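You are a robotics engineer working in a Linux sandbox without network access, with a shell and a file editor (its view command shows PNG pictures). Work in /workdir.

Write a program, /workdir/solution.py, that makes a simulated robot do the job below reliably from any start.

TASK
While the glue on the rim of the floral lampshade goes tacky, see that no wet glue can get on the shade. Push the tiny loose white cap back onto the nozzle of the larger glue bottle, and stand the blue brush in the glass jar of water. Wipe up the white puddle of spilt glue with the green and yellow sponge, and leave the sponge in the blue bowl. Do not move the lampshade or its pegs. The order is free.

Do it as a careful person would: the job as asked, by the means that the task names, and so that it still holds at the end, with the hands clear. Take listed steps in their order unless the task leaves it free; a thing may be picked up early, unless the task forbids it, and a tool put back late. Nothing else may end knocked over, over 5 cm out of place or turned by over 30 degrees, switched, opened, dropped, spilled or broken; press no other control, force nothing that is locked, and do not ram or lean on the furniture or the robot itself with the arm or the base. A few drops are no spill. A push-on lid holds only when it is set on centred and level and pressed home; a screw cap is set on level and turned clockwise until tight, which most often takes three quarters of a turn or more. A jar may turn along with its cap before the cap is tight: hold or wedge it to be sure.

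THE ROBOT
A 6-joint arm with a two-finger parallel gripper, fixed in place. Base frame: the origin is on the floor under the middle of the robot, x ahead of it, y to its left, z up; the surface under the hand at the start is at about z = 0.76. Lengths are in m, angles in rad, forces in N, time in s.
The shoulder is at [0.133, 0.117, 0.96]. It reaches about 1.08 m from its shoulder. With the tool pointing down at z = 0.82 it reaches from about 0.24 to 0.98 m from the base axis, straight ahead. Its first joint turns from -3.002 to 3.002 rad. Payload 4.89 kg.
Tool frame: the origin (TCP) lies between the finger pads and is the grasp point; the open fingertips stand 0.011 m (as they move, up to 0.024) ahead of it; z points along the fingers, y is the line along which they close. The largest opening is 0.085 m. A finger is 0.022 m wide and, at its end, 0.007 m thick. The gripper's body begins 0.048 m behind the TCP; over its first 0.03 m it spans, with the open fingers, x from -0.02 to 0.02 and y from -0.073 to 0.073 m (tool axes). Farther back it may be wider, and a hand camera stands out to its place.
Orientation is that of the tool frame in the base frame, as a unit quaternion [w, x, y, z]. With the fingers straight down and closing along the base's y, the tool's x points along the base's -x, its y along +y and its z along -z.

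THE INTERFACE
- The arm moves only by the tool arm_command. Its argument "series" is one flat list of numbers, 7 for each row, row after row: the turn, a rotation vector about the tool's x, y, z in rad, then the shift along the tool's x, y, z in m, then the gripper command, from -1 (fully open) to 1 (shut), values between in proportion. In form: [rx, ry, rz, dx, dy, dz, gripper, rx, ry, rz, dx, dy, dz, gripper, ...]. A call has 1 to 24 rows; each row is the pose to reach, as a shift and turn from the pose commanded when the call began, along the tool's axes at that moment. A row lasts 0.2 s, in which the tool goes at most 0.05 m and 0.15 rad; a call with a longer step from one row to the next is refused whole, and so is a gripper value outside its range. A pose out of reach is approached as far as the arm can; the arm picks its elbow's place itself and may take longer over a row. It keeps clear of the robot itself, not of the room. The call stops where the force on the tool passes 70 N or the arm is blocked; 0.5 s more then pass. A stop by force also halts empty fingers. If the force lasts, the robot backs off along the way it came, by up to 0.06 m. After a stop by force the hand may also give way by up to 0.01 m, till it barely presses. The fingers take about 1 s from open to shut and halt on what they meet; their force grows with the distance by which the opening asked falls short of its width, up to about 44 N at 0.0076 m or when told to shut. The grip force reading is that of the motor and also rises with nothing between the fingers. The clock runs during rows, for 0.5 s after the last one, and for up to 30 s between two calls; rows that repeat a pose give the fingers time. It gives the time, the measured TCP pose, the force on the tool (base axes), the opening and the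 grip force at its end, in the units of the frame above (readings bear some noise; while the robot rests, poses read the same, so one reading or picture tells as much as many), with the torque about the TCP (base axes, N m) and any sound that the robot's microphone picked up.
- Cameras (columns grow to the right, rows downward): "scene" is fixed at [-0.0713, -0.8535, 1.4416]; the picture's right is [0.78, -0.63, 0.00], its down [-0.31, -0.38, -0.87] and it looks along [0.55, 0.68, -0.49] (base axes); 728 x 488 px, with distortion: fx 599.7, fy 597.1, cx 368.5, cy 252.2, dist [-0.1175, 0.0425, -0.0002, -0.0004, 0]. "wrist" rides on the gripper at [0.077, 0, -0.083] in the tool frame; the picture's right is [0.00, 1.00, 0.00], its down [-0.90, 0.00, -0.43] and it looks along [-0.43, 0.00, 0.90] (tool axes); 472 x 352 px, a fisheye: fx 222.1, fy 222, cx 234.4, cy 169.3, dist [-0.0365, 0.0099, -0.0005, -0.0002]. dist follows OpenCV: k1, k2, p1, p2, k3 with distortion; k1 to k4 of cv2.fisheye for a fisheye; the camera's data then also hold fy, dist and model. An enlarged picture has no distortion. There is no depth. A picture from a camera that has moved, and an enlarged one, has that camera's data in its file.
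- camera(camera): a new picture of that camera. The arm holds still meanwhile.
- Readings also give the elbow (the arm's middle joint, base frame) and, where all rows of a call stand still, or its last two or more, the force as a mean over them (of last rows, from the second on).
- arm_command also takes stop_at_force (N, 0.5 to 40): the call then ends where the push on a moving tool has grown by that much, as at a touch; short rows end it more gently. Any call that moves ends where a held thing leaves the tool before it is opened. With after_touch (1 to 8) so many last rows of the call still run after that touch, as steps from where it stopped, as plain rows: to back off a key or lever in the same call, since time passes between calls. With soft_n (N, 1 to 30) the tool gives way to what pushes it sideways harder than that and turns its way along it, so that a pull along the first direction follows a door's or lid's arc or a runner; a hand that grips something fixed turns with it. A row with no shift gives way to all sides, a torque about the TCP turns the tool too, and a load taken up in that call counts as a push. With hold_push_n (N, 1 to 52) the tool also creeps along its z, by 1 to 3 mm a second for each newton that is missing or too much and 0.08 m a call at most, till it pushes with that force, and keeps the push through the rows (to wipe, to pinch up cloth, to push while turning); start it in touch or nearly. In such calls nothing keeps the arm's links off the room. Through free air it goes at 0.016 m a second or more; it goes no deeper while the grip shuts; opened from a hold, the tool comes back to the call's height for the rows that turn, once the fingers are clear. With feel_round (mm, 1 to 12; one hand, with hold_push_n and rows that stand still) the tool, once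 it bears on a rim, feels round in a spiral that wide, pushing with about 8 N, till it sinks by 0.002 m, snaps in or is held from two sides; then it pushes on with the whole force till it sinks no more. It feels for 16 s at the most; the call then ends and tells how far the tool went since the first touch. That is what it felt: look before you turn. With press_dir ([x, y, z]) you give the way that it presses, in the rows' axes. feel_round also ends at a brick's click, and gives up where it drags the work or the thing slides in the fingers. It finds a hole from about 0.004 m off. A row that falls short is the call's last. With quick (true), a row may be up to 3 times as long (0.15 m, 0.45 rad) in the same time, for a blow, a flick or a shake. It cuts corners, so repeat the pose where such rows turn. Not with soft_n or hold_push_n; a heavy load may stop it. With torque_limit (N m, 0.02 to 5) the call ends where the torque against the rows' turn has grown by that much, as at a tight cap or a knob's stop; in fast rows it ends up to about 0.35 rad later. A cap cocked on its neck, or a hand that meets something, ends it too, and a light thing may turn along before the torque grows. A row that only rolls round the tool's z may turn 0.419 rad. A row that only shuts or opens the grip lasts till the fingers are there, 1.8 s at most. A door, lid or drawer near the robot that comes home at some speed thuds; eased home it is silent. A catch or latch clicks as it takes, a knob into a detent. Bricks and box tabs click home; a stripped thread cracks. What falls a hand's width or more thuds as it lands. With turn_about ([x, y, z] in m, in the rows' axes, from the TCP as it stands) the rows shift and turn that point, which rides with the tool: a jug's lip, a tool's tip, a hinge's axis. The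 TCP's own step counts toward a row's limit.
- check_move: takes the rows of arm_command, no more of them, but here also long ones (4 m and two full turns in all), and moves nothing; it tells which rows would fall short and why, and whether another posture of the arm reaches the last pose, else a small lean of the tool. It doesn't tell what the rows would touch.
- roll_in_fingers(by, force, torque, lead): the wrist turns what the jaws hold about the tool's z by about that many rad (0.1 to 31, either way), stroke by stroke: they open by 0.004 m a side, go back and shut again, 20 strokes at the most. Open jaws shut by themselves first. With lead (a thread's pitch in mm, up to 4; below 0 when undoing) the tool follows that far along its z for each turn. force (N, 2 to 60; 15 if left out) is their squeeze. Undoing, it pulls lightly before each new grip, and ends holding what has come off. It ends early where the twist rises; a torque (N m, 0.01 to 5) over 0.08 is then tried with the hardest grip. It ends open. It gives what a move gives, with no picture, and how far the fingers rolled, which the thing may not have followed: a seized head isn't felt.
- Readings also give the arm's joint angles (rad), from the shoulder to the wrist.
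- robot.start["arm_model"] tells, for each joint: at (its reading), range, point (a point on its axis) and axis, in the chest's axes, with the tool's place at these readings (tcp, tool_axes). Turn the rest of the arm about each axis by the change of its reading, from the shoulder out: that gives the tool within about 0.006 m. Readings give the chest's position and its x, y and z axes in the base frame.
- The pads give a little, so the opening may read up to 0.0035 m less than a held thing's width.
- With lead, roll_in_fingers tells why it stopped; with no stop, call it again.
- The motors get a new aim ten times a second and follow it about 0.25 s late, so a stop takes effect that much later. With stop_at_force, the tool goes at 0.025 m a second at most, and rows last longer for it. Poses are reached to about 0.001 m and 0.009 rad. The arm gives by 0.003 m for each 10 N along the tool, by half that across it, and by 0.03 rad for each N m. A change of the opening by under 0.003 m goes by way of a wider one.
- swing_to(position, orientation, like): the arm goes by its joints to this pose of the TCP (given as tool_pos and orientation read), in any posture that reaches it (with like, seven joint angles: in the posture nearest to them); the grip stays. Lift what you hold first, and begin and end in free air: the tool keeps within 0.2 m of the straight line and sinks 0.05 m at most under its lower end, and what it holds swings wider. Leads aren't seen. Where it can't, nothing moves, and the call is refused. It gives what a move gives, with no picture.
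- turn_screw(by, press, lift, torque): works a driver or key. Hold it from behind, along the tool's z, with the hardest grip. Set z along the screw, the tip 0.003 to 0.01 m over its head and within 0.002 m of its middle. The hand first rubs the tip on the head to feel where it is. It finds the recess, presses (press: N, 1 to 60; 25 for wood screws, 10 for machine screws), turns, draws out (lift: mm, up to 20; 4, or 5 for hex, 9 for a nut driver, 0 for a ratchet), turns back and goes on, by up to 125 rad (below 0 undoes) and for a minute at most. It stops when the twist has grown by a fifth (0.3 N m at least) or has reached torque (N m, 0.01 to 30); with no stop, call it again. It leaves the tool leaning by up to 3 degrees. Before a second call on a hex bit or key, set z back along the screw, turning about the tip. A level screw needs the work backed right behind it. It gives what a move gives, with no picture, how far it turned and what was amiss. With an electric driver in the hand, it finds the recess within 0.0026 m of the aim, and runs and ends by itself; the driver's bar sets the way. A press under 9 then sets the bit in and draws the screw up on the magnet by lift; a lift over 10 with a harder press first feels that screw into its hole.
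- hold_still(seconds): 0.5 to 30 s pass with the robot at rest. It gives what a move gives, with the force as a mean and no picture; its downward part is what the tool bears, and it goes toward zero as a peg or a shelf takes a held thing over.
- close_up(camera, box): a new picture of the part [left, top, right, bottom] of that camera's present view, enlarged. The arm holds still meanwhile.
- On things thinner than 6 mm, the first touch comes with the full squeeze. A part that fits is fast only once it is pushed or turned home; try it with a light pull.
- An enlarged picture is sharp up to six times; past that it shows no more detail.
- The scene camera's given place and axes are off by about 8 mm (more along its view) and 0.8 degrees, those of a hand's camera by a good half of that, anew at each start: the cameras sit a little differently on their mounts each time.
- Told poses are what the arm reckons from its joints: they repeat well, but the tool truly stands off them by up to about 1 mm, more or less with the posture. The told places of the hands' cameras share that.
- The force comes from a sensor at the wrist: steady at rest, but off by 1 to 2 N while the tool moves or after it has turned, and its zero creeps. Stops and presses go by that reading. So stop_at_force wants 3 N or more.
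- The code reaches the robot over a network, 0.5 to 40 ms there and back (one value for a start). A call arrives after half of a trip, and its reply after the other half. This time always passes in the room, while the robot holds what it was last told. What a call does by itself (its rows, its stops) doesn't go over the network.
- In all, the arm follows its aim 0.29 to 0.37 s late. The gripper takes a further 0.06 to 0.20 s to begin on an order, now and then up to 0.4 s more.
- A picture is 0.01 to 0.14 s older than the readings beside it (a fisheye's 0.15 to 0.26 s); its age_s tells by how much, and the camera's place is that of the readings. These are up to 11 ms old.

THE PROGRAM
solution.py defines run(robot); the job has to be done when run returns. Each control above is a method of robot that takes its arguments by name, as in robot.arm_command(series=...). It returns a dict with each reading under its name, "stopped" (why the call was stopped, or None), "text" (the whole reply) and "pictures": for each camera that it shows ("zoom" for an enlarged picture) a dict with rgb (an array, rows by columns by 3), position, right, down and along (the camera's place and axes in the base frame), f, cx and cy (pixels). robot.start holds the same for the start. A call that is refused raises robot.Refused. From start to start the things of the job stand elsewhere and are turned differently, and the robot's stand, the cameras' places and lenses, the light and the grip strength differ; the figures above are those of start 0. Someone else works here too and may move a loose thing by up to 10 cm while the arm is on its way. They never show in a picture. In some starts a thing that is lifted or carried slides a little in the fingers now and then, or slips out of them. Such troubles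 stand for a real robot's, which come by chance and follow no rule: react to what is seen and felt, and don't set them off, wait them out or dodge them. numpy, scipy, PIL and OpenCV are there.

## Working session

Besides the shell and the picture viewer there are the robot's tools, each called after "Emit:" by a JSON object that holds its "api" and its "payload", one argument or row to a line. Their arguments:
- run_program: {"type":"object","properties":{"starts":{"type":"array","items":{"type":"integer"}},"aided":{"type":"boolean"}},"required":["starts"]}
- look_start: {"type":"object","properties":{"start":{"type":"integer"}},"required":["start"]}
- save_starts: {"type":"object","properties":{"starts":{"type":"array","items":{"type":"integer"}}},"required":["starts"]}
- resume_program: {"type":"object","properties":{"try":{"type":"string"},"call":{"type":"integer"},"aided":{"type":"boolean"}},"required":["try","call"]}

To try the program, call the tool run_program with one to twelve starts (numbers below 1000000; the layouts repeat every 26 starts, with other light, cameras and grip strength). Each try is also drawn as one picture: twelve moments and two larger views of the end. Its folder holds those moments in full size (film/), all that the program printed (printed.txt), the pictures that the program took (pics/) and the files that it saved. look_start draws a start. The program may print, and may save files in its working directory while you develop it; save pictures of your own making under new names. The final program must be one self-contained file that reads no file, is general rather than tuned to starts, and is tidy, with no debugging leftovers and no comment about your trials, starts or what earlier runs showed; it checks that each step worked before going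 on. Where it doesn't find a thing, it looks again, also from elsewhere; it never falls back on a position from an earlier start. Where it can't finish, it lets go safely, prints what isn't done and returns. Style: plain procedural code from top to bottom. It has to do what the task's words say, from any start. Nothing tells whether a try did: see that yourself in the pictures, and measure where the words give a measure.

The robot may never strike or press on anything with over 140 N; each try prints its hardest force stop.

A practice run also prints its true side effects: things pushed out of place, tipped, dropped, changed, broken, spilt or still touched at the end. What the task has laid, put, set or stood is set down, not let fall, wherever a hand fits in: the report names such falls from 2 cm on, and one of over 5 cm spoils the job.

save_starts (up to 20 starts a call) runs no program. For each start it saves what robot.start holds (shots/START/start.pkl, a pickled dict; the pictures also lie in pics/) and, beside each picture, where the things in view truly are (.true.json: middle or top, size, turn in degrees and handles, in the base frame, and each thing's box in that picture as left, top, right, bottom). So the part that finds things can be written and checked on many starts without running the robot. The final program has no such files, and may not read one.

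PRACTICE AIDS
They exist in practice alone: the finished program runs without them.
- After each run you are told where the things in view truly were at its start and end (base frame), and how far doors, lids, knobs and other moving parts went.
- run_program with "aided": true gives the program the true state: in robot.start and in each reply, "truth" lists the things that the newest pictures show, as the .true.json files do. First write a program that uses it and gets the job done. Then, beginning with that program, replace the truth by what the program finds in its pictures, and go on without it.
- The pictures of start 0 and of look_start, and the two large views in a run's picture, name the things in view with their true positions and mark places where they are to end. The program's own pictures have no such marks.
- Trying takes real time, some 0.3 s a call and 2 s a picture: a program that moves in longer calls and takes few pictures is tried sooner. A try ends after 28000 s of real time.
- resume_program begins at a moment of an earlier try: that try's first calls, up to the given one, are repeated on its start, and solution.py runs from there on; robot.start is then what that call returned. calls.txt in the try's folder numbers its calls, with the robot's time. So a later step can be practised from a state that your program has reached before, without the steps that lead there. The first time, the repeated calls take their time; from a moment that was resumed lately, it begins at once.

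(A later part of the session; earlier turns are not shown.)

```bash
cd /workdir; cat src/e_depth* src/f_find* src/g_outline* src/h_spot*
```

```text
# ---------------------------------------------------------------- what stands in the way

def depth_map(one, other):
    """Matches two pictures taken side by side; gives the first camera, its axes, its rays and their lengths."""
    left, right = sorted((one, other), key=lambda pic: pic['position'] @ one['right'])
    eye, second = camera_pose(left)[0], camera_pose(right)[0]
    across = unit(second - eye)
    ahead = unit(left['along'] - across * (left['along'] @ across))
    frame = np.column_stack([across, np.cross(ahead, across), ahead])
    most = 96
    sideways, downward = np.meshgrid(np.arange(-220 - most, 220) / 220, np.arange(-190, 190) / 220)
    ray = np.stack([np.sin(sideways), np.cos(sideways) * np.sin(downward), np.cos(sideways) * np.cos(downward)], -1) @ frame.T
    (a, seen_a), (b, seen_b) = sample(left, left['rgb'], eye + ray), sample(right, right['rgb'], second + ray)
    matcher = cv2.StereoSGBM_create(0, most, 5, P1=600, P2=3000, disp12MaxDiff=1, uniquenessRatio=12,
                                    speckleWindowSize=80, speckleRange=2, mode=cv2.STEREO_SGBM_MODE_HH)
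    shift = matcher.compute(a * seen_a[..., None], b * seen_b[..., None]) / 16
    row, column = np.indices(shift.shape)
    seen_a, seen_b = (ndimage.binary_erosion(seen, iterations=3) for seen in (seen_a, seen_b))
    good = (shift > 2) & seen_a & seen_b[row, np.clip(column - shift, 0, column.max()).astype(int)]
    length = np.linalg.norm(second - eye) * np.cos(sideways - shift / 220) / np.sin(np.maximum(shift, 1) / 220)
    return eye, frame, ray[:, most:], np.where(good, length, np.nan)[:, most:]


def raised_points(pics):
    """Points well above the table that several picture pairs agree on and that the others do not see through."""
    maps = [depth_map(a, b) for a, b in zip(pics[::2], pics[1::2])]
    points = np.concatenate([(eye + ray * length[..., None])[length < 0.6] for eye, _, ray, length in maps])
    points = points[np.all((points > (AREA[0], AREA[2], TABLE + 0.035)) & (points < (AREA[1], AREA[3], 1.3)), axis=1)]
    points = np.unique(np.round(points / 0.004), axis=0) * 0.004
    votes, doubts = np.zeros(len(points)), np.zeros(len(points))
    for eye, frame, _, length in maps:
        x, y, z = ((points - eye) @ frame).T
        far = np.sqrt(x * x + y * y + z * z)
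        at = 190 + 220 * np.arctan2(y, z), 220 + 220 * np.arcsin(x / far)
        gap = (ndimage.map_coordinates(length, at, order=0, cval=np.nan) - far) / (0.003 + 0.045 * far ** 2)
        votes += np.abs(gap) < 1
        doubts += gap > 2
    return points[(votes >= 2) & (votes > 2 * doubts)]


# ---------------------------------------------------------------- finding things by their colour

def balance_colours(pics):
    """Scales the colours so that the wooden table top has its usual brown whatever the light and the camera."""
    table = grid((0.3, 0.9, -0.8, 0.0), 0.008)
    wood = np.concatenate([colour[seen] for colour, seen in (sample(pic, pic['rgb'], table) for pic in pics)])
    state['gain'] = (WOOD / np.median(wood, axis=0)).astype(np.float32)


def tint(pic, name):
    """How strongly each pixel shows a tint: about 0 on wood in sun or shade, and 1 on a thing of that tint."""
    if name not in pic:
        r, g, b = np.moveaxis(cv2.GaussianBlur(pic['rgb'], (0, 0), 0.6) * state['gain'], -1, 0)
        pale, green, unclipped = b - 0.55 * r, g - np.maximum(r, b), pic['rgb'].min(axis=2) < 215
        pic.update(pale=(pale - 5) / 45, white=np.minimum(pale / 45, np.minimum(r, b) / 70 - 1.2) - 0.5,
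                   green=(green - 2) / (0.1 * g + 5), magenta=unclipped * (np.minimum(r, b) - g) / 20,
                   blue=unclipped * np.minimum(b - r + 5, 2 * (b - g) + 20) / 25,
                   gaudy=np.abs(g - 0.55 * r - 0.45 * b) / 50, aqua=(g - r) / 25,
                   glass=unclipped * np.min([(g - r + 8) / 15, (38 - green) / 10, (g - 40) / 25], axis=0))
    return pic[name]


def top_view(pics, name, cells, share=0.5):
    """A map of a tint on a level grid: the value that all but this share of the pictures reach."""
    layers = []
    for pic in pics:
        value, seen = sample(pic, tint(pic, name), cells)
        offset = pic['position'] - cells
        steep = np.linalg.norm(offset[..., :2], axis=-1) < np.maximum(1.3 * offset[..., 2], 0.2)
        layers.append(np.where(seen & steep, np.clip(value, 0, 1), np.nan))
    layers = np.sort(layers, axis=0)
    rank = np.maximum(np.isfinite(layers).sum(0) - 1, 0) * share
    return np.nan_to_num(np.take_along_axis(layers, rank.astype(int)[None], 0)[0])


def round_candidates(pics, name, area):
    """Places where the thing's discs of colour stand out against their surroundings, the likeliest first."""
    cell, score = 0.002 if name == 'cap' else 0.004, []
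    for colour, height, radius, weight in DISCS[name]:
        cells = grid(area, cell, TABLE + height)
        reach = int((radius + 0.016) / cell)
        far = cell * np.hypot(*np.mgrid[-reach:reach + 1, -reach:reach + 1])
        disc, ring = far < radius, (far > radius + 0.004) & (far < radius + 0.016)
        view = top_view(pics, colour, cells, 0.35)
        around = cv2.filter2D(view, -1, ring / ring.sum())
        if name == 'cap':
            around = (around + cv2.dilate(view, ring.astype(np.uint8))) / 2
        score.append(weight * (cv2.filter2D(view, -1, disc / disc.sum()) - around))
    score = np.sum(score, axis=0)
    peaks = np.argwhere((score == ndimage.maximum_filter(score, 9)) & (score > 0.15))
    return sorted(((score[i, j], np.r_[cells[i, j, :2], TABLE]) for i, j in peaks), key=lambda peak: -peak[0])


def patches(pics, colour, height, area, cell=0.002):
    """The connected patches of a tint at this height: their points, middle, long direction, length and width."""
    cells = grid(area, cell, TABLE + height)
    labels, _ = ndimage.label(top_view(pics, colour, cells) > 0.5, np.ones((3, 3)))
    for label, box in enumerate(ndimage.find_objects(labels), 1):
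        points = cells[box][labels[box] == label]
        if len(points) >= 4:
            middle, sides, angle = cv2.minAreaRect(points[:, :2].astype(np.float32))
            yield {'points': points, 'area': len(points) * cell ** 2, 'at': np.r_[middle, TABLE],
                   'yaw': np.radians(angle + 90 * (sides[0] < sides[1])),
                   'length': max(sides) + cell, 'width': min(sides) + cell}


# ---------------------------------------------------------------- measuring round things by their outline

def rings(name, foot, axis=UP):
    """Circles about the thing's axis that give its shape."""
    height, radius = np.array(SHAPES[name]).T[..., None, None]
    across = unit(np.cross(axis, np.eye(3)[np.argmin(np.abs(axis))]))
    angle = np.linspace(0, 2 * np.pi, 32, endpoint=False)[:, None]
    return foot + height * axis + radius * (np.cos(angle) * across + np.sin(angle) * np.cross(axis, across))


def edges(pic, colour, blur):
    """As complex numbers: the way in which the tint grows at each pixel, and the doubled angle of any change in colour."""
    if (colour, blur) not in pic:
        image = np.dstack([tint(pic, colour), np.sqrt(pic['rgb'] * state['gain']) / 6])
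        down, right = np.gradient(cv2.GaussianBlur(image, (0, 0), blur), axis=(0, 1))
        slope, faint = right + 1j * down, (0.2 / blur) ** 2
        pic[colour, blur] = np.dstack([slope[..., 0] / np.sqrt(np.abs(slope[..., 0]) ** 2 + faint),
                                       np.sum(slope ** 2, 2) / (np.sum(np.abs(slope) ** 2, 2) + faint)]).astype(np.complex64)
    return pic[colour, blur]


def outline(pic, shape):
    """The pixels along the shape's outline that are in clear view, their inward normals, and their share."""
    corners = np.round(16 * np.clip(project(pic, shape), -999, 1999)).astype(np.int32)
    mask = np.zeros_like(pic['clear'])
    for pair in zip(corners, corners[1:]):
        cv2.fillConvexPoly(mask, cv2.convexHull(np.concatenate(pair)), 1, shift=4)
    contours = cv2.findContours(mask, cv2.RETR_EXTERNAL, cv2.CHAIN_APPROX_NONE)[0]
    contour = contours[0][:, 0] if contours else np.zeros((1, 2), int)
    normal = unit(np.roll(contour, -2, 0) - np.roll(contour, 2, 0))[:, ::-1] * (1, -1)
    shown = (pic['clear'][contour[:, 1], contour[:, 0]] > 0) & np.all((contour > 1) & (contour + 2 < mask.shape[::-1]), 1)
    return contour[shown], normal[shown], shown.mean()


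def support(pic, shape, colour, blur):
    """How well the edges in the picture follow the outline of a shape of this tint, from 0 to 1."""
    pixels, normal, share = outline(pic, shape)
    slopes = edges(pic, colour, blur)[pixels[:, 1], pixels[:, 0]]
    growing, changing = (slopes * (normal @ (1, -1j))[:, None] ** (1, 2)).real.T
    return np.mean(np.maximum(growing, -0.5 * growing) + changing) / 2 if share > 0.5 else 0.0


def fit_outline(pics, shape, colour, steps, rounds):
    """Adjusts the parameters of shape() from zero till its outline fits the pictures; gives them and how well it fits."""
    def misfit(values):
        return -np.mean([support(pic, shape(values), colour, blur) for pic, blur in zip(pics, blurs)])

    best, size = np.zeros(len(steps)), np.array(steps)
    middle = shape(best).mean((0, 1))
    for _ in range(rounds):
        blurs = [round(np.clip(0.5 * size[0] * pic['f'] / np.linalg.norm(middle - pic['position']), 1.5, 12))
                 for pic in pics]
        options = {'initial_simplex': np.vstack([best, best + np.diag(size)]), 'maxfev': 14 * len(best), 'xatol': 0, 'fatol': 0}
        best = minimize(misfit, best, method='Nelder-Mead', options=options).x
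        size /= 2
    return best, -misfit(best)


# ---------------------------------------------------------------- where each thing is

def stands(thing):
    return thing['axis'][2] > 0.999


def fit_round(pics, name, thing, rounds):
    """Shifts a round thing over the table, and turns it unless it stands, till it fits the pictures."""
    half = SHAPES[name][-1][0] / 2

    def moved(values):
        axis = Rotation.from_rotvec(sum(values[2:]) * UP).apply(thing['axis'])
        return {'at': thing['at'] + (*values[:2], 0) + half * (thing['axis'] - axis), 'axis': axis}

    steps = (0.0045, 0.0045) if stands(thing) else (0.0045, 0.0045, 0.0045 / half)
    values, fit = fit_outline(pics, lambda values: rings(name, *moved(values).values()),
                              'aqua' if name == 'jar' else 'pale', steps, rounds)
    return dict(moved(values), fit=fit)


def fit_loose_cap(pics, cap):
    """A cap that has been dropped or pushed may stand, or lie any way round."""
    half = SHAPES['cap'][-1][0] / 2
    middle = (cap['at'] + half * cap['axis']) * (1, 1, 0) + TABLE * UP
    ways = [cap, {'at': middle, 'axis': UP}]
    ways += [{'at': middle + RESTS['cap'] * UP - half * axis, 'axis': axis} for axis in heading(np.arange(6) * np.pi / 3)]
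    return max((fit_round(pics, 'cap', way, 2) for way in ways), key=lambda way: way['fit'])


def spot_round(pics, name, area):
    """Likely places of a round thing, judged by colour and outline in several pictures."""
    for colour, foot in round_candidates(pics, name, area)[:5]:
        views = [pic for pic in pics if outline(pic, rings(name, foot))[2] > 0.7]
        views = sorted(views, key=lambda pic: np.linalg.norm(pic['position'] - foot))[:8]
        if views:
            views, thing = views[::1 + len(views) // 5], {'at': foot, 'axis': UP}
            thing = fit_loose_cap(views, thing) if name == 'cap' and name in state['last'] else fit_round(views, name, thing, 2)
            yield dict(thing, score=colour * thing['fit'] ** 2)


def spot_sponge(pics, area):
    for patch in patches(pics, 'green', 0.032, area):
        misfit = abs(patch['length'] - 0.091) + abs(patch['width'] - 0.062)
        if misfit < 0.035 and patch['area'] > 0.75 * patch['length'] * patch['width']:
            yield {'at': patch['at'], 'axis': heading(patch['yaw']), 'score': -misfit}


def blue_lines(pics, area):
    """The middle and direction of thin blue lines: flat on the table and, in a few close looks, also propped up."""
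    for patch in patches(pics, 'blue', 0.005, area):
        if 0.06 < patch['length'] < 0.17 and patch['area'] < 0.016 * patch['length']:
            yield patch['points'].mean(0), np.linalg.eigh(np.cov(patch['points'].T))[1][:, 2]
    if len(pics) < 5:
        cells = np.array([grid(area, 0.002, TABLE + height) for height in np.arange(-0.008, 0.18, 0.004)])
        labels, _ = ndimage.label([top_view(pics, 'blue', level, 0) > 0.4 for level in cells], np.ones((3, 3, 3)))
        for label, box in enumerate(ndimage.find_objects(labels), 1):
            points = cells[box][labels[box] == label]
            if len(points) > 60:
                spread, ways = np.linalg.eigh(np.cov(points.T))
                if spread[1] < 0.008 ** 2 and 0.015 ** 2 < spread[2] < 0.05 ** 2 and points[:, 2].mean() > TABLE + 0.007:
                    yield points.mean(0), ways[:, 2]


def spot_brush(pics, area):
    """The blue handle is a thin line; the bristles are at the end where a thin pale stretch carries it on."""
    along, across = np.arange(-0.17, 0.17, 0.002), np.array([-0.003, 0, 0.003, -0.017, 0.017])
    for middle, axis in blue_lines(pics, area):
        for way in (axis, -axis):
            strip = middle + along[:, None, None] * way + across[:, None] * unit(np.cross(UP, way))
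            pale, blue = top_view(pics, 'pale', strip), top_view(pics, 'blue', strip)[:, :3].max(1)
            head = pale[:, :3].max(1) - pale[:, 3:].mean(1) - blue
            fits = [head[i:i + 24].mean() + blue[i + 26:i + 90].mean() for i in range(len(along) - 90)]
            if max(fits) > 1:
                yield {'at': middle + along[np.argmax(fits)] * way, 'axis': way, 'score': max(fits)}


def spot_puddle(pics, area):
    """The puddle is white from all sides and has bare wood round it, like paper, but it has no corners."""
    for patch in patches(pics, 'white', 0.0, area):
        hull = cv2.contourArea(cv2.convexHull(patch['points'][:, :2].astype(np.float32)))
        rounded = 1 - hull / (patch['length'] * patch['width'])
        if 0.002 < patch['area'] < 0.014 and patch['length'] < 2 * patch['width']:
            cells = grid(around(patch['at'], patch['length'] / 2 + 0.03), 0.002)
            far = cKDTree(patch['points']).query(cells)[0]
            flat = top_view(pics, 'white', cells, 0.2)[far < 0.002].mean()
            bare = np.maximum(top_view(pics, 'pale', cells, 0.7), top_view(pics, 'gaudy', cells, 0.7)) < 0.5
            if flat > 0.7 and bare[(far > 0.008) & (far < 0.022)].mean() > 0.65 and rounded > 0.15:
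                yield {'at': patch['at'], 'glue': patch['points'], 'score': patch['area'] * rounded * flat}


def spot(pics, name, area=AREA):
    """Where the pictures suggest that the thing is, the likeliest place first."""
    if name in DISCS:
        found = spot_round(pics, name, area)
    else:
        found = {'sponge': spot_sponge, 'brush': spot_brush, 'puddle': spot_puddle}[name](pics, area)
    return sorted(found, key=lambda thing: -thing['score'])


def surface(name):
    """Points on the thing where it is thought to be."""
    thing = things[name]
    if name == 'puddle':
        return thing['glue']
    if name == 'sponge':
        block = combinations(np.linspace(-0.045, 0.045, 12), np.linspace(-0.03, 0.03, 8), (0.008, 0.02, 0.032))
        return thing['at'] + block @ np.array([thing['axis'], np.cross(UP, thing['axis']), UP])
    shape = rings(name, thing['at'], thing['axis'])
    bands = [np.linspace(a, b, 2 + int(np.abs(b - a).max() / 0.008)) for a, b in zip(shape, shape[1:])]
    return np.concatenate(bands).reshape(-1, 3)


def ferrule_shift(pic, brush):
    """How far along the brush its blue handle begins from where it should; None if no such place shows."""
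    along = np.arange(0, 0.1, 0.001)
    strip = brush['at'] + along[:, None, None] * brush['axis'] + np.zeros((1, 2, 3))
    blue = np.clip(sample(pic, tint(pic, 'blue'), strip)[0][:, 0], 0, 1)
    steps = [blue[i:i + 20].mean() - blue[i - 20:i].mean() for i in range(20, 80)]
    return along[20 + np.argmax(steps)] - FERRULE if max(steps) > 0.25 else None


def refine(zooms, name):
    """Fits the thing to each close-up of it; keeps the result and says so if the fits are good and agree."""
    thing, places = things[name], []
    if name == 'sponge':
        found = spot(zooms, name, around(thing['at'], 0.1))
        thing.update(*found[:1])
        return bool(found)
    if name == 'cap' and len(zooms) > 1:
        thing = fit_loose_cap(zooms, thing)
    for zoom in zooms:
        found = fit_round([zoom], name, thing, 5)
        shift = ferrule_shift(zoom, found) if name == 'brush' else 0
        if found['fit'] < GOOD_FIT[name] or shift is None:
            return False
        places.append(found['at'] + shift * found['axis'])
    if np.linalg.norm(places[0] - places[-1]) > 0.008:
        return False
    things[name].update(at=np.mean(places, axis=0), axis=found['axis'])
    return True
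```

```bash
cd /workdir; cat src/i_plan* src/j_look*
```

```text
# ---------------------------------------------------------------- keeping clear

def apart_from(name, points, gap):
    """The points that do not belong to this thing."""
    known = surface(name)
    footprint = cKDTree(np.linspace(known, known.mean(0), 6).reshape(-1, 3)[:, :2])
    return points[(footprint.query(points[:, :2])[0] > gap) | (points[:, 2] > known[:, 2].max() + 0.04)]


def map_obstacles(pics):
    """Keeps what stands on the table apart from the things of the job: tall things as columns, low ones as clutter."""
    points, cells = raised_points(pics), grid(AREA, 0.003, TABLE + 0.008)
    low = cells[np.maximum(top_view(pics, 'pale', cells, 0.2), top_view(pics, 'gaudy', cells, 0.2)) > 0.5]
    for name in things:
        points, low = apart_from(name, points, 0.016), apart_from(name, low, 0.012)
    points = points[cKDTree(points).query(points, 16)[0][:, -1] < 0.014]
    columns, which = np.unique(np.round(points[:, :2] / 0.006), axis=0, return_inverse=True)
    tops = ndimage.maximum(points[:, 2], which.ravel(), np.arange(len(columns)))
    state['fixed'] = np.array([(*xy * 0.006, z) for xy, top in zip(columns, tops) for z in np.arange(top, TABLE, -0.012)])
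    state['clutter'] = cKDTree(low)


def clearance(poses, spheres, skip=(), down=False):
    """The smallest gap round the arm and the tool's spheres at each pose, or -1 where the pose is out of reach.

    With `down`, the fingers and their load are meant to come close to the table.
    """
    links, reached = arm_spheres(poses)
    gaps = np.full(len(poses), -1.0)
    poses, links = poses[reached], links[reached]
    centres = np.concatenate([poses[:, None, :3] + spheres[:, :3] @ np.swapaxes(axes(poses), 1, 2), links], axis=1)
    radii = np.r_[spheres[:, 3], np.full(links.shape[1], 0.058)]
    solid = cKDTree(np.vstack([state['fixed']] + [surface(name) for name in things if name not in ('puddle', *skip)]))
    gap = np.minimum(solid.query(centres, distance_upper_bound=0.09)[0] - radii, 0.03)
    low = centres[..., 2] < TABLE + 0.05
    soft = np.full(gap.shape, 1.0)
    soft[low] = state['clutter'].query(centres[low], distance_upper_bound=0.05)[0]
    gap = np.minimum(gap, np.maximum(soft - radii, 0) + 0.01)
    front = down & (np.r_[spheres[:, 2], np.full(links.shape[1], -1)] > -0.03)
    gaps[reached] = np.minimum(gap, centres[..., 2] - radii - TABLE + front).min(axis=1)
    return gaps


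def tool_spheres():
    return np.vstack([hand_spheres(max(state['opening'], state['reply']['grip_width'])), load_spheres()])


def route(goal):
    """The shortest clear way to the pose: straight, or up, across and down. None if there is none."""
    start, spheres = state['pose'], tool_spheres()
    ways = [[start, goal]]
    for height, first, second in combinations(np.arange(max(start[2], goal[2]), 1.3, 0.03), (0, 0.12), (0, 0.12)):
        over = [np.r_[pose[:2] * (1 - pull), height, pose[3:]] for pose, pull in ((start, first), (goal, second))]
        ways.append([start, *over, goal])
    ends = clearance(np.array([start, goal]), spheres) - 0.003
    for way in sorted(ways, key=lambda way: np.linalg.norm(np.diff(way, axis=0)[:, :3], axis=1).sum()):
        path = np.concatenate([line(a, b, 0.015, 0.08) for a, b in zip(way, way[1:])])
        away = [np.linalg.norm((path - end) * (1, 1, 0, 0.1, 0.1), axis=1) for end in (start, goal)]
        needed = np.clip(np.minimum(ends[0] + 0.2 * away[0], ends[1] + 0.2 * away[1]), -0.1, 0.024)
        if np.all(clearance(path, spheres) >= needed):
            return np.concatenate([line(a, b) for a, b in zip(way, way[1:])])
    return None


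def travel(robot, goal):
    path = route(goal)
    stopped = 'there is no clear way' if path is None else follow(robot, path)
    state['free'] = state['pose'][2]
    if stopped:
        raise Setback(f'a move ended early: {stopped}')


def rate(poses, spheres, skip, lift):
    """A cost for each pose that the hand is to come down onto from `lift` above: low where there is room."""
    gaps = clearance(poses, spheres, skip, down=True)
    return np.where((gaps > 0.002) & arm_spheres(shifted(poses, lift * UP))[1], 200 * (0.025 - np.minimum(gaps, 0.025)), np.inf)


def choose(robot, poses, costs, lift):
    """The cheapest of the poses that the arm can really get to, by way of the place `lift` above it.

    Where something has gone wrong before, the hand would rather come from another side.
    """
    costs = costs + 0.3 * np.abs(poses[:, 3] - state['pose'][3])
    for failed in state['failed']:
        costs += 2 * np.exp(-wrap(poses[:, 3] - failed[3]) ** 2) * (np.linalg.norm(poses[:, :2] - failed[:2], axis=1) < 0.03)
    for best in np.argsort(costs)[:30]:
        path = route(shifted(poses[best], lift * UP)) if np.isfinite(costs[best]) else None
        if path is not None:
            checked = np.vstack([path[::1 + len(path) // 21], path[-1], poses[best]])
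            if 'would fall short' not in robot.check_move(series=rows(checked)):
                return poses[best]
    raise NoRoom('there is no room for the hand')


# ---------------------------------------------------------------- looking

def look_over_table(robot):
    """Takes a pair of pictures at each stop of a round high above the table."""
    pics = []
    for x, y, yaw, tilt in ROUND:
        stop = np.array([x, y, 1.16, yaw, tilt])
        pair = [shifted(stop, side * axes(stop)[:, 1]) for side in (-0.025, 0.025)]
        for pose in sorted(pair, key=lambda pose: np.linalg.norm(pose[:3] - state['pose'][:3])):
            if 'fixed' not in state:
                move(robot, pose)
            elif clearance(pose[None], tool_spheres())[0] > 0.02:
                travel(robot, pose)
            else:
                continue
            pics.append(photo(robot))
    return pics


def look_at(robot, name, point, distance, earlier=()):
    """Takes a picture of the point from a free place with a clear line of sight, and from a new side."""
    sideways = 0.09 if state['held'] and state['held']['name'] == 'sponge' else 0.04
    offset = np.array([sideways, 0, distance - 0.083])
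    poses = pose_for(point, offset, *combinations(YAWS, (0.0, -0.35, -0.7)).T)
    sight = np.c_[np.linspace(EYE, offset, 12)[1:-1], np.full(10, -0.002)]
    costs = rate(poses, np.vstack([tool_spheres(), sight]), [name], 0) + np.abs(poses[:, 4] + 0.35)
    for pic in earlier:
        costs += 3 * np.exp(-wrap(poses[:, 3] - pic['pose'][3]) ** 2)
    travel(robot, choose(robot, poses, costs, 0))
    return photo(robot)


def look_round(robot, name, point, distance, count):
    pics = []
    for _ in range(count):
        pics.append(look_at(robot, name, point, distance, pics))
    return pics


def measure(robot, name):
    """Looks closely at the thing from two sides; tells whether it is where it was thought to be."""
    points, zooms = surface(name), []
    for _ in range(2):
        try:
            pic = look_at(robot, name, np.r_[points.mean(0)[:2], points[:, 2].max() - 0.02], 0.24, zooms)
        except NoRoom:
            return False
        zooms.append(enlarge(robot, pic, points, 0.025))
    return refine(zooms, name)


def search(robot, name):
    """Looks for a thing round the place where it was last, then all over the table."""
    old = {name: things.pop(name)} if name in things else {}
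    last = state['last'][name] = old[name]['at'] if old else state['last'].get(name)
    for near in [False] if last is None else [True, False]:
        pics = []
        with suppress(NoRoom):
            pics = look_round(robot, name, np.r_[last[:2], TABLE + 0.05], 0.36, 3) if near else []
        for guess in spot(pics or look_over_table(robot), name, around(last, 0.22) if near else AREA)[:3]:
            things[name] = guess
            if name == 'puddle' or measure(robot, name):
                state['fixed'] = apart_from(name, state['fixed'], 0.016)
                return
            del things[name]
    things.update(old)
    raise Setback(f'the {name} was not found')


def locate(robot, name):
    if name not in things or not measure(robot, name):
        search(robot, name)


def hover_over(robot, name, plan, lift):
    """Hovers `lift` above the planned pose until a fresh look at the thing bears the plan out; gives that pose."""
    if name not in things:
        search(robot, name)
    borne_out = False
    for _ in range(6):
        pose = plan(robot, lift)
        travel(robot, shifted(pose, lift * UP))
        if borne_out:
            return pose
        before = things[name]['at']
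        if not refine([enlarge(robot, photo(robot), surface(name), 0.025)], name):
            locate(robot, name)
        borne_out = np.linalg.norm(things[name]['at'] - before) < 0.008
        if borne_out and name == 'bottle' and pose[4] < -0.6:
            things[name]['at'] = before  # a flat look tells the distance poorly
    raise Setback(f'the {name} could not be made out from close by')


def confirm(robot, name, slack):
    """A last look before the fingers close or open: the thing must still be where the hand has come for it."""
    before = dict(things[name])
    found = refine([photo(robot)], name)
    if not found or np.linalg.norm(things[name]['at'] - before['at']) > slack:
        things[name] = before
        raise Setback(f'the {name} is not where it was')
```

```bash
cd /workdir; cat src/k_jobs*
```

```text
# ---------------------------------------------------------------- taking and letting go

def branches(axis):
    """All the yaws at which the fingers close across this axis."""
    yaws = np.arctan2(axis[1], axis[0]) + np.pi * np.arange(-2, 3)
    return yaws[(yaws > YAWS[0]) & (yaws < YAWS[-1])]


def in_hand(thing, pose):
    """The thing's foot and axis in the tool frame, once the fingers have centred it."""
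    at, axis = (thing['at'] - pose[:3]) @ axes(pose), thing['axis'] @ axes(pose)
    return {'at': at * (1, 0, 1), 'axis': axis if abs(axis[1]) > 0.7 else unit(axis * (1, 0, 1))}


def lowest(tilt):
    """The height of the TCP at which the shut fingertips just clear the table."""
    return TABLE + 0.001 + 0.024 * np.cos(tilt) + 0.011 * np.abs(np.sin(tilt))


def destination(name):
    """Where the foot of the cap or of the brush is to end, and the thing that takes it."""
    holder, height = ('bottle', 0.159) if name == 'cap' else ('jar', 0.005)
    return things[holder]['at'] + height * UP, holder


def carried():
    """The foot and the axis of what the hand holds, in the base frame."""
    pose, frame = measured()
    return {'at': pose[:3] + frame @ state['held']['at'], 'axis': frame @ state['held']['axis']}


def close_on(robot, name, opening, least, most):
    """Grips the thing and checks by the width and the squeeze that it is between the fingers."""
    confirm(robot, name, 0.012)
    if not least < set_fingers(robot, opening) < most or state['reply']['gripper_force'] < 2:
        raise Setback(f'the fingers missed the {name}')
    state['held'] = dict(in_hand(things.pop(name), measured()[0]), name=name, least=least, tilt=state['pose'][4])


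def let_go(robot):
    """Opens the fingers and remembers where the thing has left them."""
    name, place = state['held']['name'], carried()['at']
    state['held'], state['last'][name] = None, place
    if name == 'cap' and np.linalg.norm((place - things['bottle']['at'])[:2]) < 0.015:
        things['cap'] = {'at': destination('cap')[0], 'axis': UP}
    set_fingers(robot, max(state['reply']['grip_width'] + 0.022, 0.03))


def set_down(robot):
    """Lowers what the hand holds till it rests, lets it go and rises again."""
    above = state['pose']
    touch(robot, np.r_[above[:2], lowest(above[4]), above[3:]], 3)
    let_go(robot)
    move(robot, above, 0.02)


def set_aside(robot):
    """Sets what the hand holds down on the barest part of the table."""
    held = state['held']
    tilt = np.arctan(held['axis'][2] / held['axis'][0]) if held['name'] == 'brush' else held['tilt']
    poses = combinations(np.arange(0.40, 0.62, 0.025), np.arange(-0.7, -0.1, 0.025), [lowest(tilt) + 0.02], YAWS[::2], [tilt])
    busy = cKDTree(np.vstack([state['fixed'], state['clutter'].data, *map(surface, things)])[:, :2])
    load = poses[:, None, :3] + load_spheres()[:, :3] @ np.swapaxes(axes(poses), 1, 2)
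    room = np.minimum(busy.query(load[..., :2])[0].min(axis=1), 0.12)
    travel(robot, shifted(choose(robot, poses, rate(poses, tool_spheres(), [], 0.05) - 100 * room, 0.05), 0.05 * UP))
    set_down(robot)


# ---------------------------------------------------------------- the puddle and the sponge

def plan_sponge_grasp(robot, lift):
    sponge = things['sponge']
    yaw, askew, along, aside = combinations(branches(sponge['axis']), (0, -0.1, 0.1),
                                            (0, -0.008, 0.008, -0.016, 0.016), (0, -0.003, 0.003)).T
    poses = pose_for(sponge['at'] + 0.032 * UP, np.c_[along, aside, 0 * along], yaw + askew, 0.0)
    costs = 15 * np.abs(askew) + 200 * np.abs(along) + 400 * np.abs(aside)
    return choose(robot, poses, costs + rate(poses, hand_spheres(state['opening']), ['sponge'], lift), lift)


def take_sponge(robot):
    set_fingers(robot, 0.076)
    pose = hover_over(robot, 'sponge', plan_sponge_grasp, 0.10)
    move(robot, shifted(pose, 0.03 * UP))
    if touch(robot, pose, 6, 0.005):
        raise Setback('the fingers met something on their way down round the sponge')
    close_on(robot, 'sponge', 0.045, 0.04, 0.055)
    move(robot, shifted(pose, 0.06 * UP))


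def plan_wiping(robot, glue):
    """A loop of poses that rubs the sponge over as much of the glue as there is room for."""
    middle, loops, costs = np.r_[glue[:, :2].mean(0), TABLE + 0.031], [], []
    sponge = state['held']['at'] * (1, 0, 0)
    spots = combinations(np.arange(-0.072, 0.073, 0.008), np.arange(-0.072, 0.073, 0.008), (0,))
    for yaw in YAWS[::2]:
        frame = axes(np.array([0, 0, 0, yaw, 0]))
        local = ((glue - middle) @ frame)[:, :2]
        centre, half = (local.max(0) + local.min(0)) / 2, np.maximum(np.ptp(local, axis=0) / 2 - (0.032, 0.010), (0.004, 0.02))
        corners = centre + half * np.array([(0, 0), (1, -1), (1, 1), (-1, 1), (-1, -1), (0, 0)])
        wanted = np.concatenate([np.linspace(a, b, 12) for a, b in zip(corners, corners[1:])])
        poses = pose_for(middle + spots @ frame.T, sponge, np.full(len(spots), yaw), 0.0)
        gaps = clearance(poses, tool_spheres(), down=True)
        free = gaps > 0.008
        if free.any():
            apart, nearest = cKDTree(spots[free, :2]).query(wanted)
            path = np.where(apart[:, None] < 0.006, wanted, spots[free, :2][nearest])
            missed = cKDTree(path / (0.04, 0.024)).query(local / (0.04, 0.024), p=np.inf)[0] > 1
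            loops.append(pose_for(middle + path @ frame[:, :2].T, sponge, np.full(len(path), yaw), 0.0))
            costs.append(60 * missed.mean() - 100 * min(gaps[free][nearest].min(), 0.025))
    if not loops:
        raise NoRoom('there is no room for the sponge at the puddle')
    first = choose(robot, np.array([loop[0] for loop in loops]), np.array(costs), 0.05)
    return next(loop for loop in loops if np.array_equal(loop[0], first))


def rub(robot, glue):
    """Sets the sponge on the glue, lets it soak, and rubs it round slowly under a light push."""
    loop = plan_wiping(robot, glue)
    travel(robot, shifted(loop[0], 0.05 * UP))
    move(robot, shifted(loop[0], 0.028 * UP))
    if not touch(robot, shifted(loop[0], -0.006 * UP), 3):
        raise Setback('the sponge did not meet the table')
    loop[:, 2] = max(state['pose'][2] - 0.006, TABLE + 0.026)
    move(robot, loop[0], 0.002)
    note(robot.hold_still(seconds=4))
    lengths = np.r_[0, np.cumsum(np.linalg.norm(np.diff(loop, axis=0), axis=1))]
    even = np.column_stack([np.interp(np.arange(0, lengths[-1], 0.004), lengths, part) for part in loop.T])
    stopped = follow(robot, np.tile(even, (3, 1)))
    if stopped:
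        raise Setback(f'the wiping ended early: {stopped}')
    move(robot, shifted(state['pose'], 0.06 * UP), 0.02)


def glue_left(robot):
    """The pale specks and smears on the wood where the puddle was."""
    puddle = things['puddle']
    zoom = enlarge(robot, look_at(robot, 'puddle', puddle['at'], 0.28), puddle['glue'], 0.035)
    cells = grid(around(puddle['at'], 0.11), 0.001)
    pale, seen = sample(zoom, tint(zoom, 'pale'), cells)
    near = cKDTree(puddle['glue']).query(cells, distance_upper_bound=0.03)[0] < 0.025
    near &= seen & (state['clutter'].query(cells, distance_upper_bound=0.02)[0] > 0.015)
    return cells[near & (cv2.GaussianBlur(pale, (0, 0), 0.8) > np.percentile(pale[near], 30) + 0.8)]


def wipe_puddle(robot):
    if 'puddle' not in things:
        search(robot, 'puddle')
    if not state['held']:
        take_sponge(robot)
    puddle = things['puddle']
    for _ in range(3):
        rub(robot, puddle.get('left', puddle['glue']))
        puddle['left'] = glue_left(robot)
        if len(puddle['left']) < 4:
            return
    raise Setback('there is still glue on the table')


def plan_sponge_release(robot, lift):
    yaw, tilt = combinations(YAWS, (0.0, -0.1, -0.2, -0.3)).T
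    poses = pose_for(things['bowl']['at'] + 0.02 * UP, (state['held']['at'][0], 0, 0.016), yaw, tilt)
    return choose(robot, poses, rate(poses, hand_spheres(0.07), ['bowl'], lift) - 15 * tilt, lift)


def sponge_in_bowl(robot):
    """The sponge is green or, once soaked, pale; either way it hides the blue of the bowl's bottom."""
    bowl = things['bowl']['at']
    pics, cells = look_round(robot, 'bowl', bowl + 0.045 * UP, 0.22, 2), grid(around(bowl, 0.02), 0.002, TABLE + 0.045)
    light = np.maximum(top_view(pics, 'pale', cells), top_view(pics, 'green', cells))
    return np.mean((light > 0.3) & (top_view(pics, 'blue', cells, 1) < 0.6)) > 0.6


def leave_sponge(robot):
    if 'bowl' not in things:
        search(robot, 'bowl')
    if not state['held']:
        if 'sponge' not in things and sponge_in_bowl(robot):
            return
        take_sponge(robot)
    pose = hover_over(robot, 'bowl', plan_sponge_release, 0.075)
    move(robot, shifted(pose, 0.055 * UP))
    touch(robot, shifted(pose, -0.002 * UP), 3, 0.005)
    confirm(robot, 'bowl', 0.015)
    let_go(robot)
    move(robot, shifted(pose, 0.10 * UP))
    if not sponge_in_bowl(robot):
        raise Setback('the sponge does not show in the bowl')


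# ---------------------------------------------------------------- the cap and the brush

def deliveries(name, held):
    """The poses that stand the thing, so held, upright where it is to go, and their costs."""
    place, holder = destination(name)
    poses = pose_for(place, held['at'], YAWS, np.arctan2(held['axis'][0], -held['axis'][2]))
    if held['axis'][1] or abs(poses[0, 4]) > 1.45:
        return poses, np.full(len(poses), np.inf)
    return poses, rate(poses, hand_spheres(0.03), [name] + [holder] * (name == 'cap'), RAISED_BY[name])


def plan_delivery(robot, lift):
    return choose(robot, *deliveries(state['held']['name'], state['held']), lift)


def pinches(name):
    """The poses in which the fingers can pinch the cap or the brush, and their costs. A lying cap also goes by its ends."""
    thing = things[name]
    if stands(thing):
        yaw, tilt = combinations(YAWS, np.radians(np.arange(-30, 31, 10))).T
        poses = pose_for(thing['at'], (0, 0, 0.018), yaw, tilt)
        poses[:, 2] = lowest(tilt) + 0.002
        return poses, 3 * np.abs(tilt)
    yaws, tilts = branches(thing['axis']), np.radians([-50, -40, -30, -20, -10, 10, 20, 30, 40, 50])
    ways = combinations(yaws, (0, -0.2, 0.2), tilts, PINCHED_AT[name], [-0.009])
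    if name == 'cap':
        ways = np.vstack([ways, combinations(yaws, (1.4, 1.57, 1.74), (-0.26, -0.17, 0.17, 0.26), [0.0145], [0.006])])
    yaw, askew, tilt, along, edge = ways.T
    place = thing['at'] + np.outer(along, thing['axis'])
    poses = pose_for(place, np.outer(np.sign(tilt) * edge, (1, 0, 0)) + (0, 0, 0.022), yaw + askew, tilt)
    poses[:, 2] = lowest(tilt) + np.maximum(place[:, 2] - TABLE - RESTS[name] - 0.004, 0)
    return poses, 3 * np.abs(tilt - 0.7) + 30 * np.abs(along - PINCHED_AT[name][0]) + 10 * np.abs(np.sin(2 * askew))


def plan_pinch(robot, name, lift):
    """A grasp that leaves room for the hand both here and where the thing is to go.

    Failing that, any grasp will do by which the thing can be taken out into the open.
    """
    poses, costs = pinches(name)
    costs += rate(poses, hand_spheres(state['opening']), [name], lift)
    later = {}
    for i in np.flatnonzero(np.isfinite(costs)):
        held = in_hand(things[name], poses[i])
        kind = tuple(np.round(np.r_[held['at'] / 0.002, held['axis'] / 0.05]))
        if kind not in later:
            later[kind] = min(deliveries(name, held)[1].min(), 50)
        costs[i] += later[kind]
    return choose(robot, poses, costs, lift)


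def pinch(robot, name, least, most):
    set_fingers(robot, 0.036)
    pose = hover_over(robot, name, lambda robot, lift: plan_pinch(robot, name, lift), 0.07)
    above, below, step = (0.03, 0, 0.004) if stands(things[name]) else (0.016, 0.005, 0.002)
    move(robot, shifted(pose, above * UP))
    if touch(robot, shifted(pose, -below * UP), 4, step):
        if state['pose'][2] > pose[2] + 0.003:
            raise Setback(f'the fingers met something on their way down round the {name}')
        pose[2] = state['pose'][2] + 0.001
    move(robot, pose)
    close_on(robot, name, 0.0, least, most)
    move(robot, shifted(pose, 0.06 * UP), 0.03)


def set_cap_on(robot):
    """Lowers the held cap over the nozzle, pushes it down and lets it go."""
    pose = hover_over(robot, 'bottle', plan_delivery, RAISED_BY['cap'])
    move(robot, shifted(pose, 0.028 * UP))
    note(robot.hold_still(seconds=0.5))
    pose = shifted(pose, (state['pose'] - measured()[0])[:3] * (1, 1, 0))
    move(robot, shifted(pose, 0.028 * UP))
    state['heard'] = ''
    if not touch(robot, shifted(pose, -0.008 * UP), 4, 0.002):
        raise Setback('the cap did not meet the nozzle')
    if state['pose'][2] > pose[2] + 0.012:
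        raise Setback('the cap met the nozzle off centre')
    touch(robot, shifted(state['pose'], -0.016 * UP), 22, 0.001)
    move(robot, shifted(state['pose'], 0.001 * UP))
    let_go(robot)
    move(robot, shifted(pose, 0.06 * UP))


def plan_press(robot, lift):
    yaw, tilt = combinations(YAWS, (0.0, -0.15, -0.3)).T
    poses = pose_for(destination('cap')[0] + SHAPES['cap'][-1][0] * UP, (0, 0, 0.024), yaw, tilt)
    return choose(robot, poses, rate(poses, hand_spheres(0.0), ['cap', 'bottle'], lift) - 15 * tilt, lift)


def press_cap(robot):
    """Presses a cap that sits loose on the nozzle home with the shut fingertips."""
    set_fingers(robot, 0.0)
    pose = hover_over(robot, 'bottle', plan_press, 0.04)
    there = touch(robot, shifted(pose, -0.005 * UP), 4, 0.002)
    if there:
        touch(robot, shifted(state['pose'], -0.018 * UP), 25, 0.001)
    move(robot, shifted(pose, 0.05 * UP), 0.02)
    if not there:
        del things['cap']
        raise Setback('the cap is not on the nozzle')


def cap_bottle(robot):
    if 'cap' not in things or things['cap']['at'][2] < TABLE + 0.1:
        if not state['held']:
            locate(robot, 'bottle')
            pinch(robot, 'cap', 0.011, 0.031)
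        set_cap_on(robot)
    if 'snap' not in state['heard']:
        press_cap(robot)
    if 'snap' not in state['heard']:
        raise Setback('the cap did not snap home')


def brush_in_jar(robot):
    """Looks from three sides for the handle above the jar's rim; it must lead down into the jar."""
    jar = things['jar']['at']
    pics = look_round(robot, 'brush', jar + 0.12 * UP, 0.27, 3)
    levels = [grid(around(jar, 0.07), 0.001, TABLE + height) for height in np.arange(0.105, 0.16, 0.01)]
    crossings = [cells[top_view(pics, 'blue', cells, 0) > 0.3] for cells in levels]
    handle = [points.mean(0) for points in crossings if len(points)]
    if len(handle) < 3:
        return False
    axis = unit(handle[-1] - handle[0])
    foot = handle[0] - axis * (handle[0][2] - TABLE - 0.005) / axis[2]
    inside = np.linalg.norm(((foot + handle[0]) / 2 - jar)[:2]) < 0.03
    if inside:
        things['brush'] = {'at': foot, 'axis': axis}
    return inside


def stand_brush(robot):
    if 'jar' not in things:
        search(robot, 'jar')
    if not state['held']:
        if 'brush' not in things and brush_in_jar(robot):
            return
        pinch(robot, 'brush', 0.004, 0.011)
    pose = hover_over(robot, 'jar', plan_delivery, RAISED_BY['brush'])
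    if not -0.010 < (ferrule_shift(photo(robot), carried()) or 0) < 0.007:
        raise Setback('the brush has slid in the fingers')
    if touch(robot, shifted(pose, 0.02 * UP), 3, 0.005):
        raise Setback('the brush met something on its way into the jar')
    if touch(robot, shifted(pose, -0.006 * UP), 3, 0.002):
        move(robot, shifted(state['pose'], 0.001 * UP))
    confirm(robot, 'jar', 0.012)
    let_go(robot)
    move(robot, shifted(state['pose'], 0.06 * UP - 0.07 * axes(pose)[:, 2]), 0.02)
    if not brush_in_jar(robot):
        raise Setback('the brush does not show in the jar')


# ---------------------------------------------------------------- the whole job

def survey(robot):
    move(robot, np.r_[state['pose'][:2], 1.16, 0, 0])
    pics = look_over_table(robot)
    calibrate(pics)
    pics = [prepare(pic) for pic in pics]
    balance_colours(pics)
    for name in ('bottle', 'jar', 'bowl', 'sponge', 'brush', 'cap', 'puddle'):
        for guess in spot(pics, name)[:1]:
            things[name] = guess
    map_obstacles(pics)


def withdraw(robot):
    travel(robot, np.array([0.5, -0.3, 1.16, 0, 0]))


def recover(robot):
    """After a setback, opens the fingers unless they hold something and rises to where the hand last travelled."""
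    note(robot.hold_still(seconds=1))
    state['failed'].append(state['pose'])
    if slipped():
        let_go(robot)
    elif not state['held']:
        set_fingers(robot, max(state['opening'], 0.036))
    follow(robot, line(state['pose'], shifted(state['pose'], max(state['free'] - state['pose'][2], 0) * UP), 0.02))


def works(robot, step):
    try:
        step(robot)
        return True
    except (Setback, robot.Refused) as setback:
        print(f'Setback: {setback}')
        recover(robot)
        return False


def free_hand(robot):
    for step in (set_aside, set_aside, set_down):
        if state['held']:
            works(robot, step)


def attempt(robot, step):
    """Tries a step until it works. A cap or a brush that has failed twice in one grasp is set down and taken anew."""
    for _ in range(8):
        held = state['held']
        if works(robot, step):
            return True
        if held and held is state['held'] and held['name'] != 'sponge':
            free_hand(robot)
    return False


def run(robot):
    state.update(arm=measure_arm(robot.start), reply=robot.start, pose=np.zeros(5), opening=WIDE, heard='',
                 mount=np.zeros(6), held=None, last={}, failed=[], free=TABLE)
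    state['pose'], state['frame'] = measured()
    jobs = {wipe_puddle: 'wiping up the puddle', leave_sponge: 'leaving the sponge in the bowl',
            cap_bottle: 'capping the bottle', stand_brush: 'standing the brush in the jar'}
    if attempt(robot, survey):
        for step in list(jobs):
            if attempt(robot, step):
                del jobs[step]
            if step is not wipe_puddle:
                free_hand(robot)
        works(robot, withdraw)
    print('Not done: ' + ', '.join(jobs.values()) if jobs else 'All done.')
```

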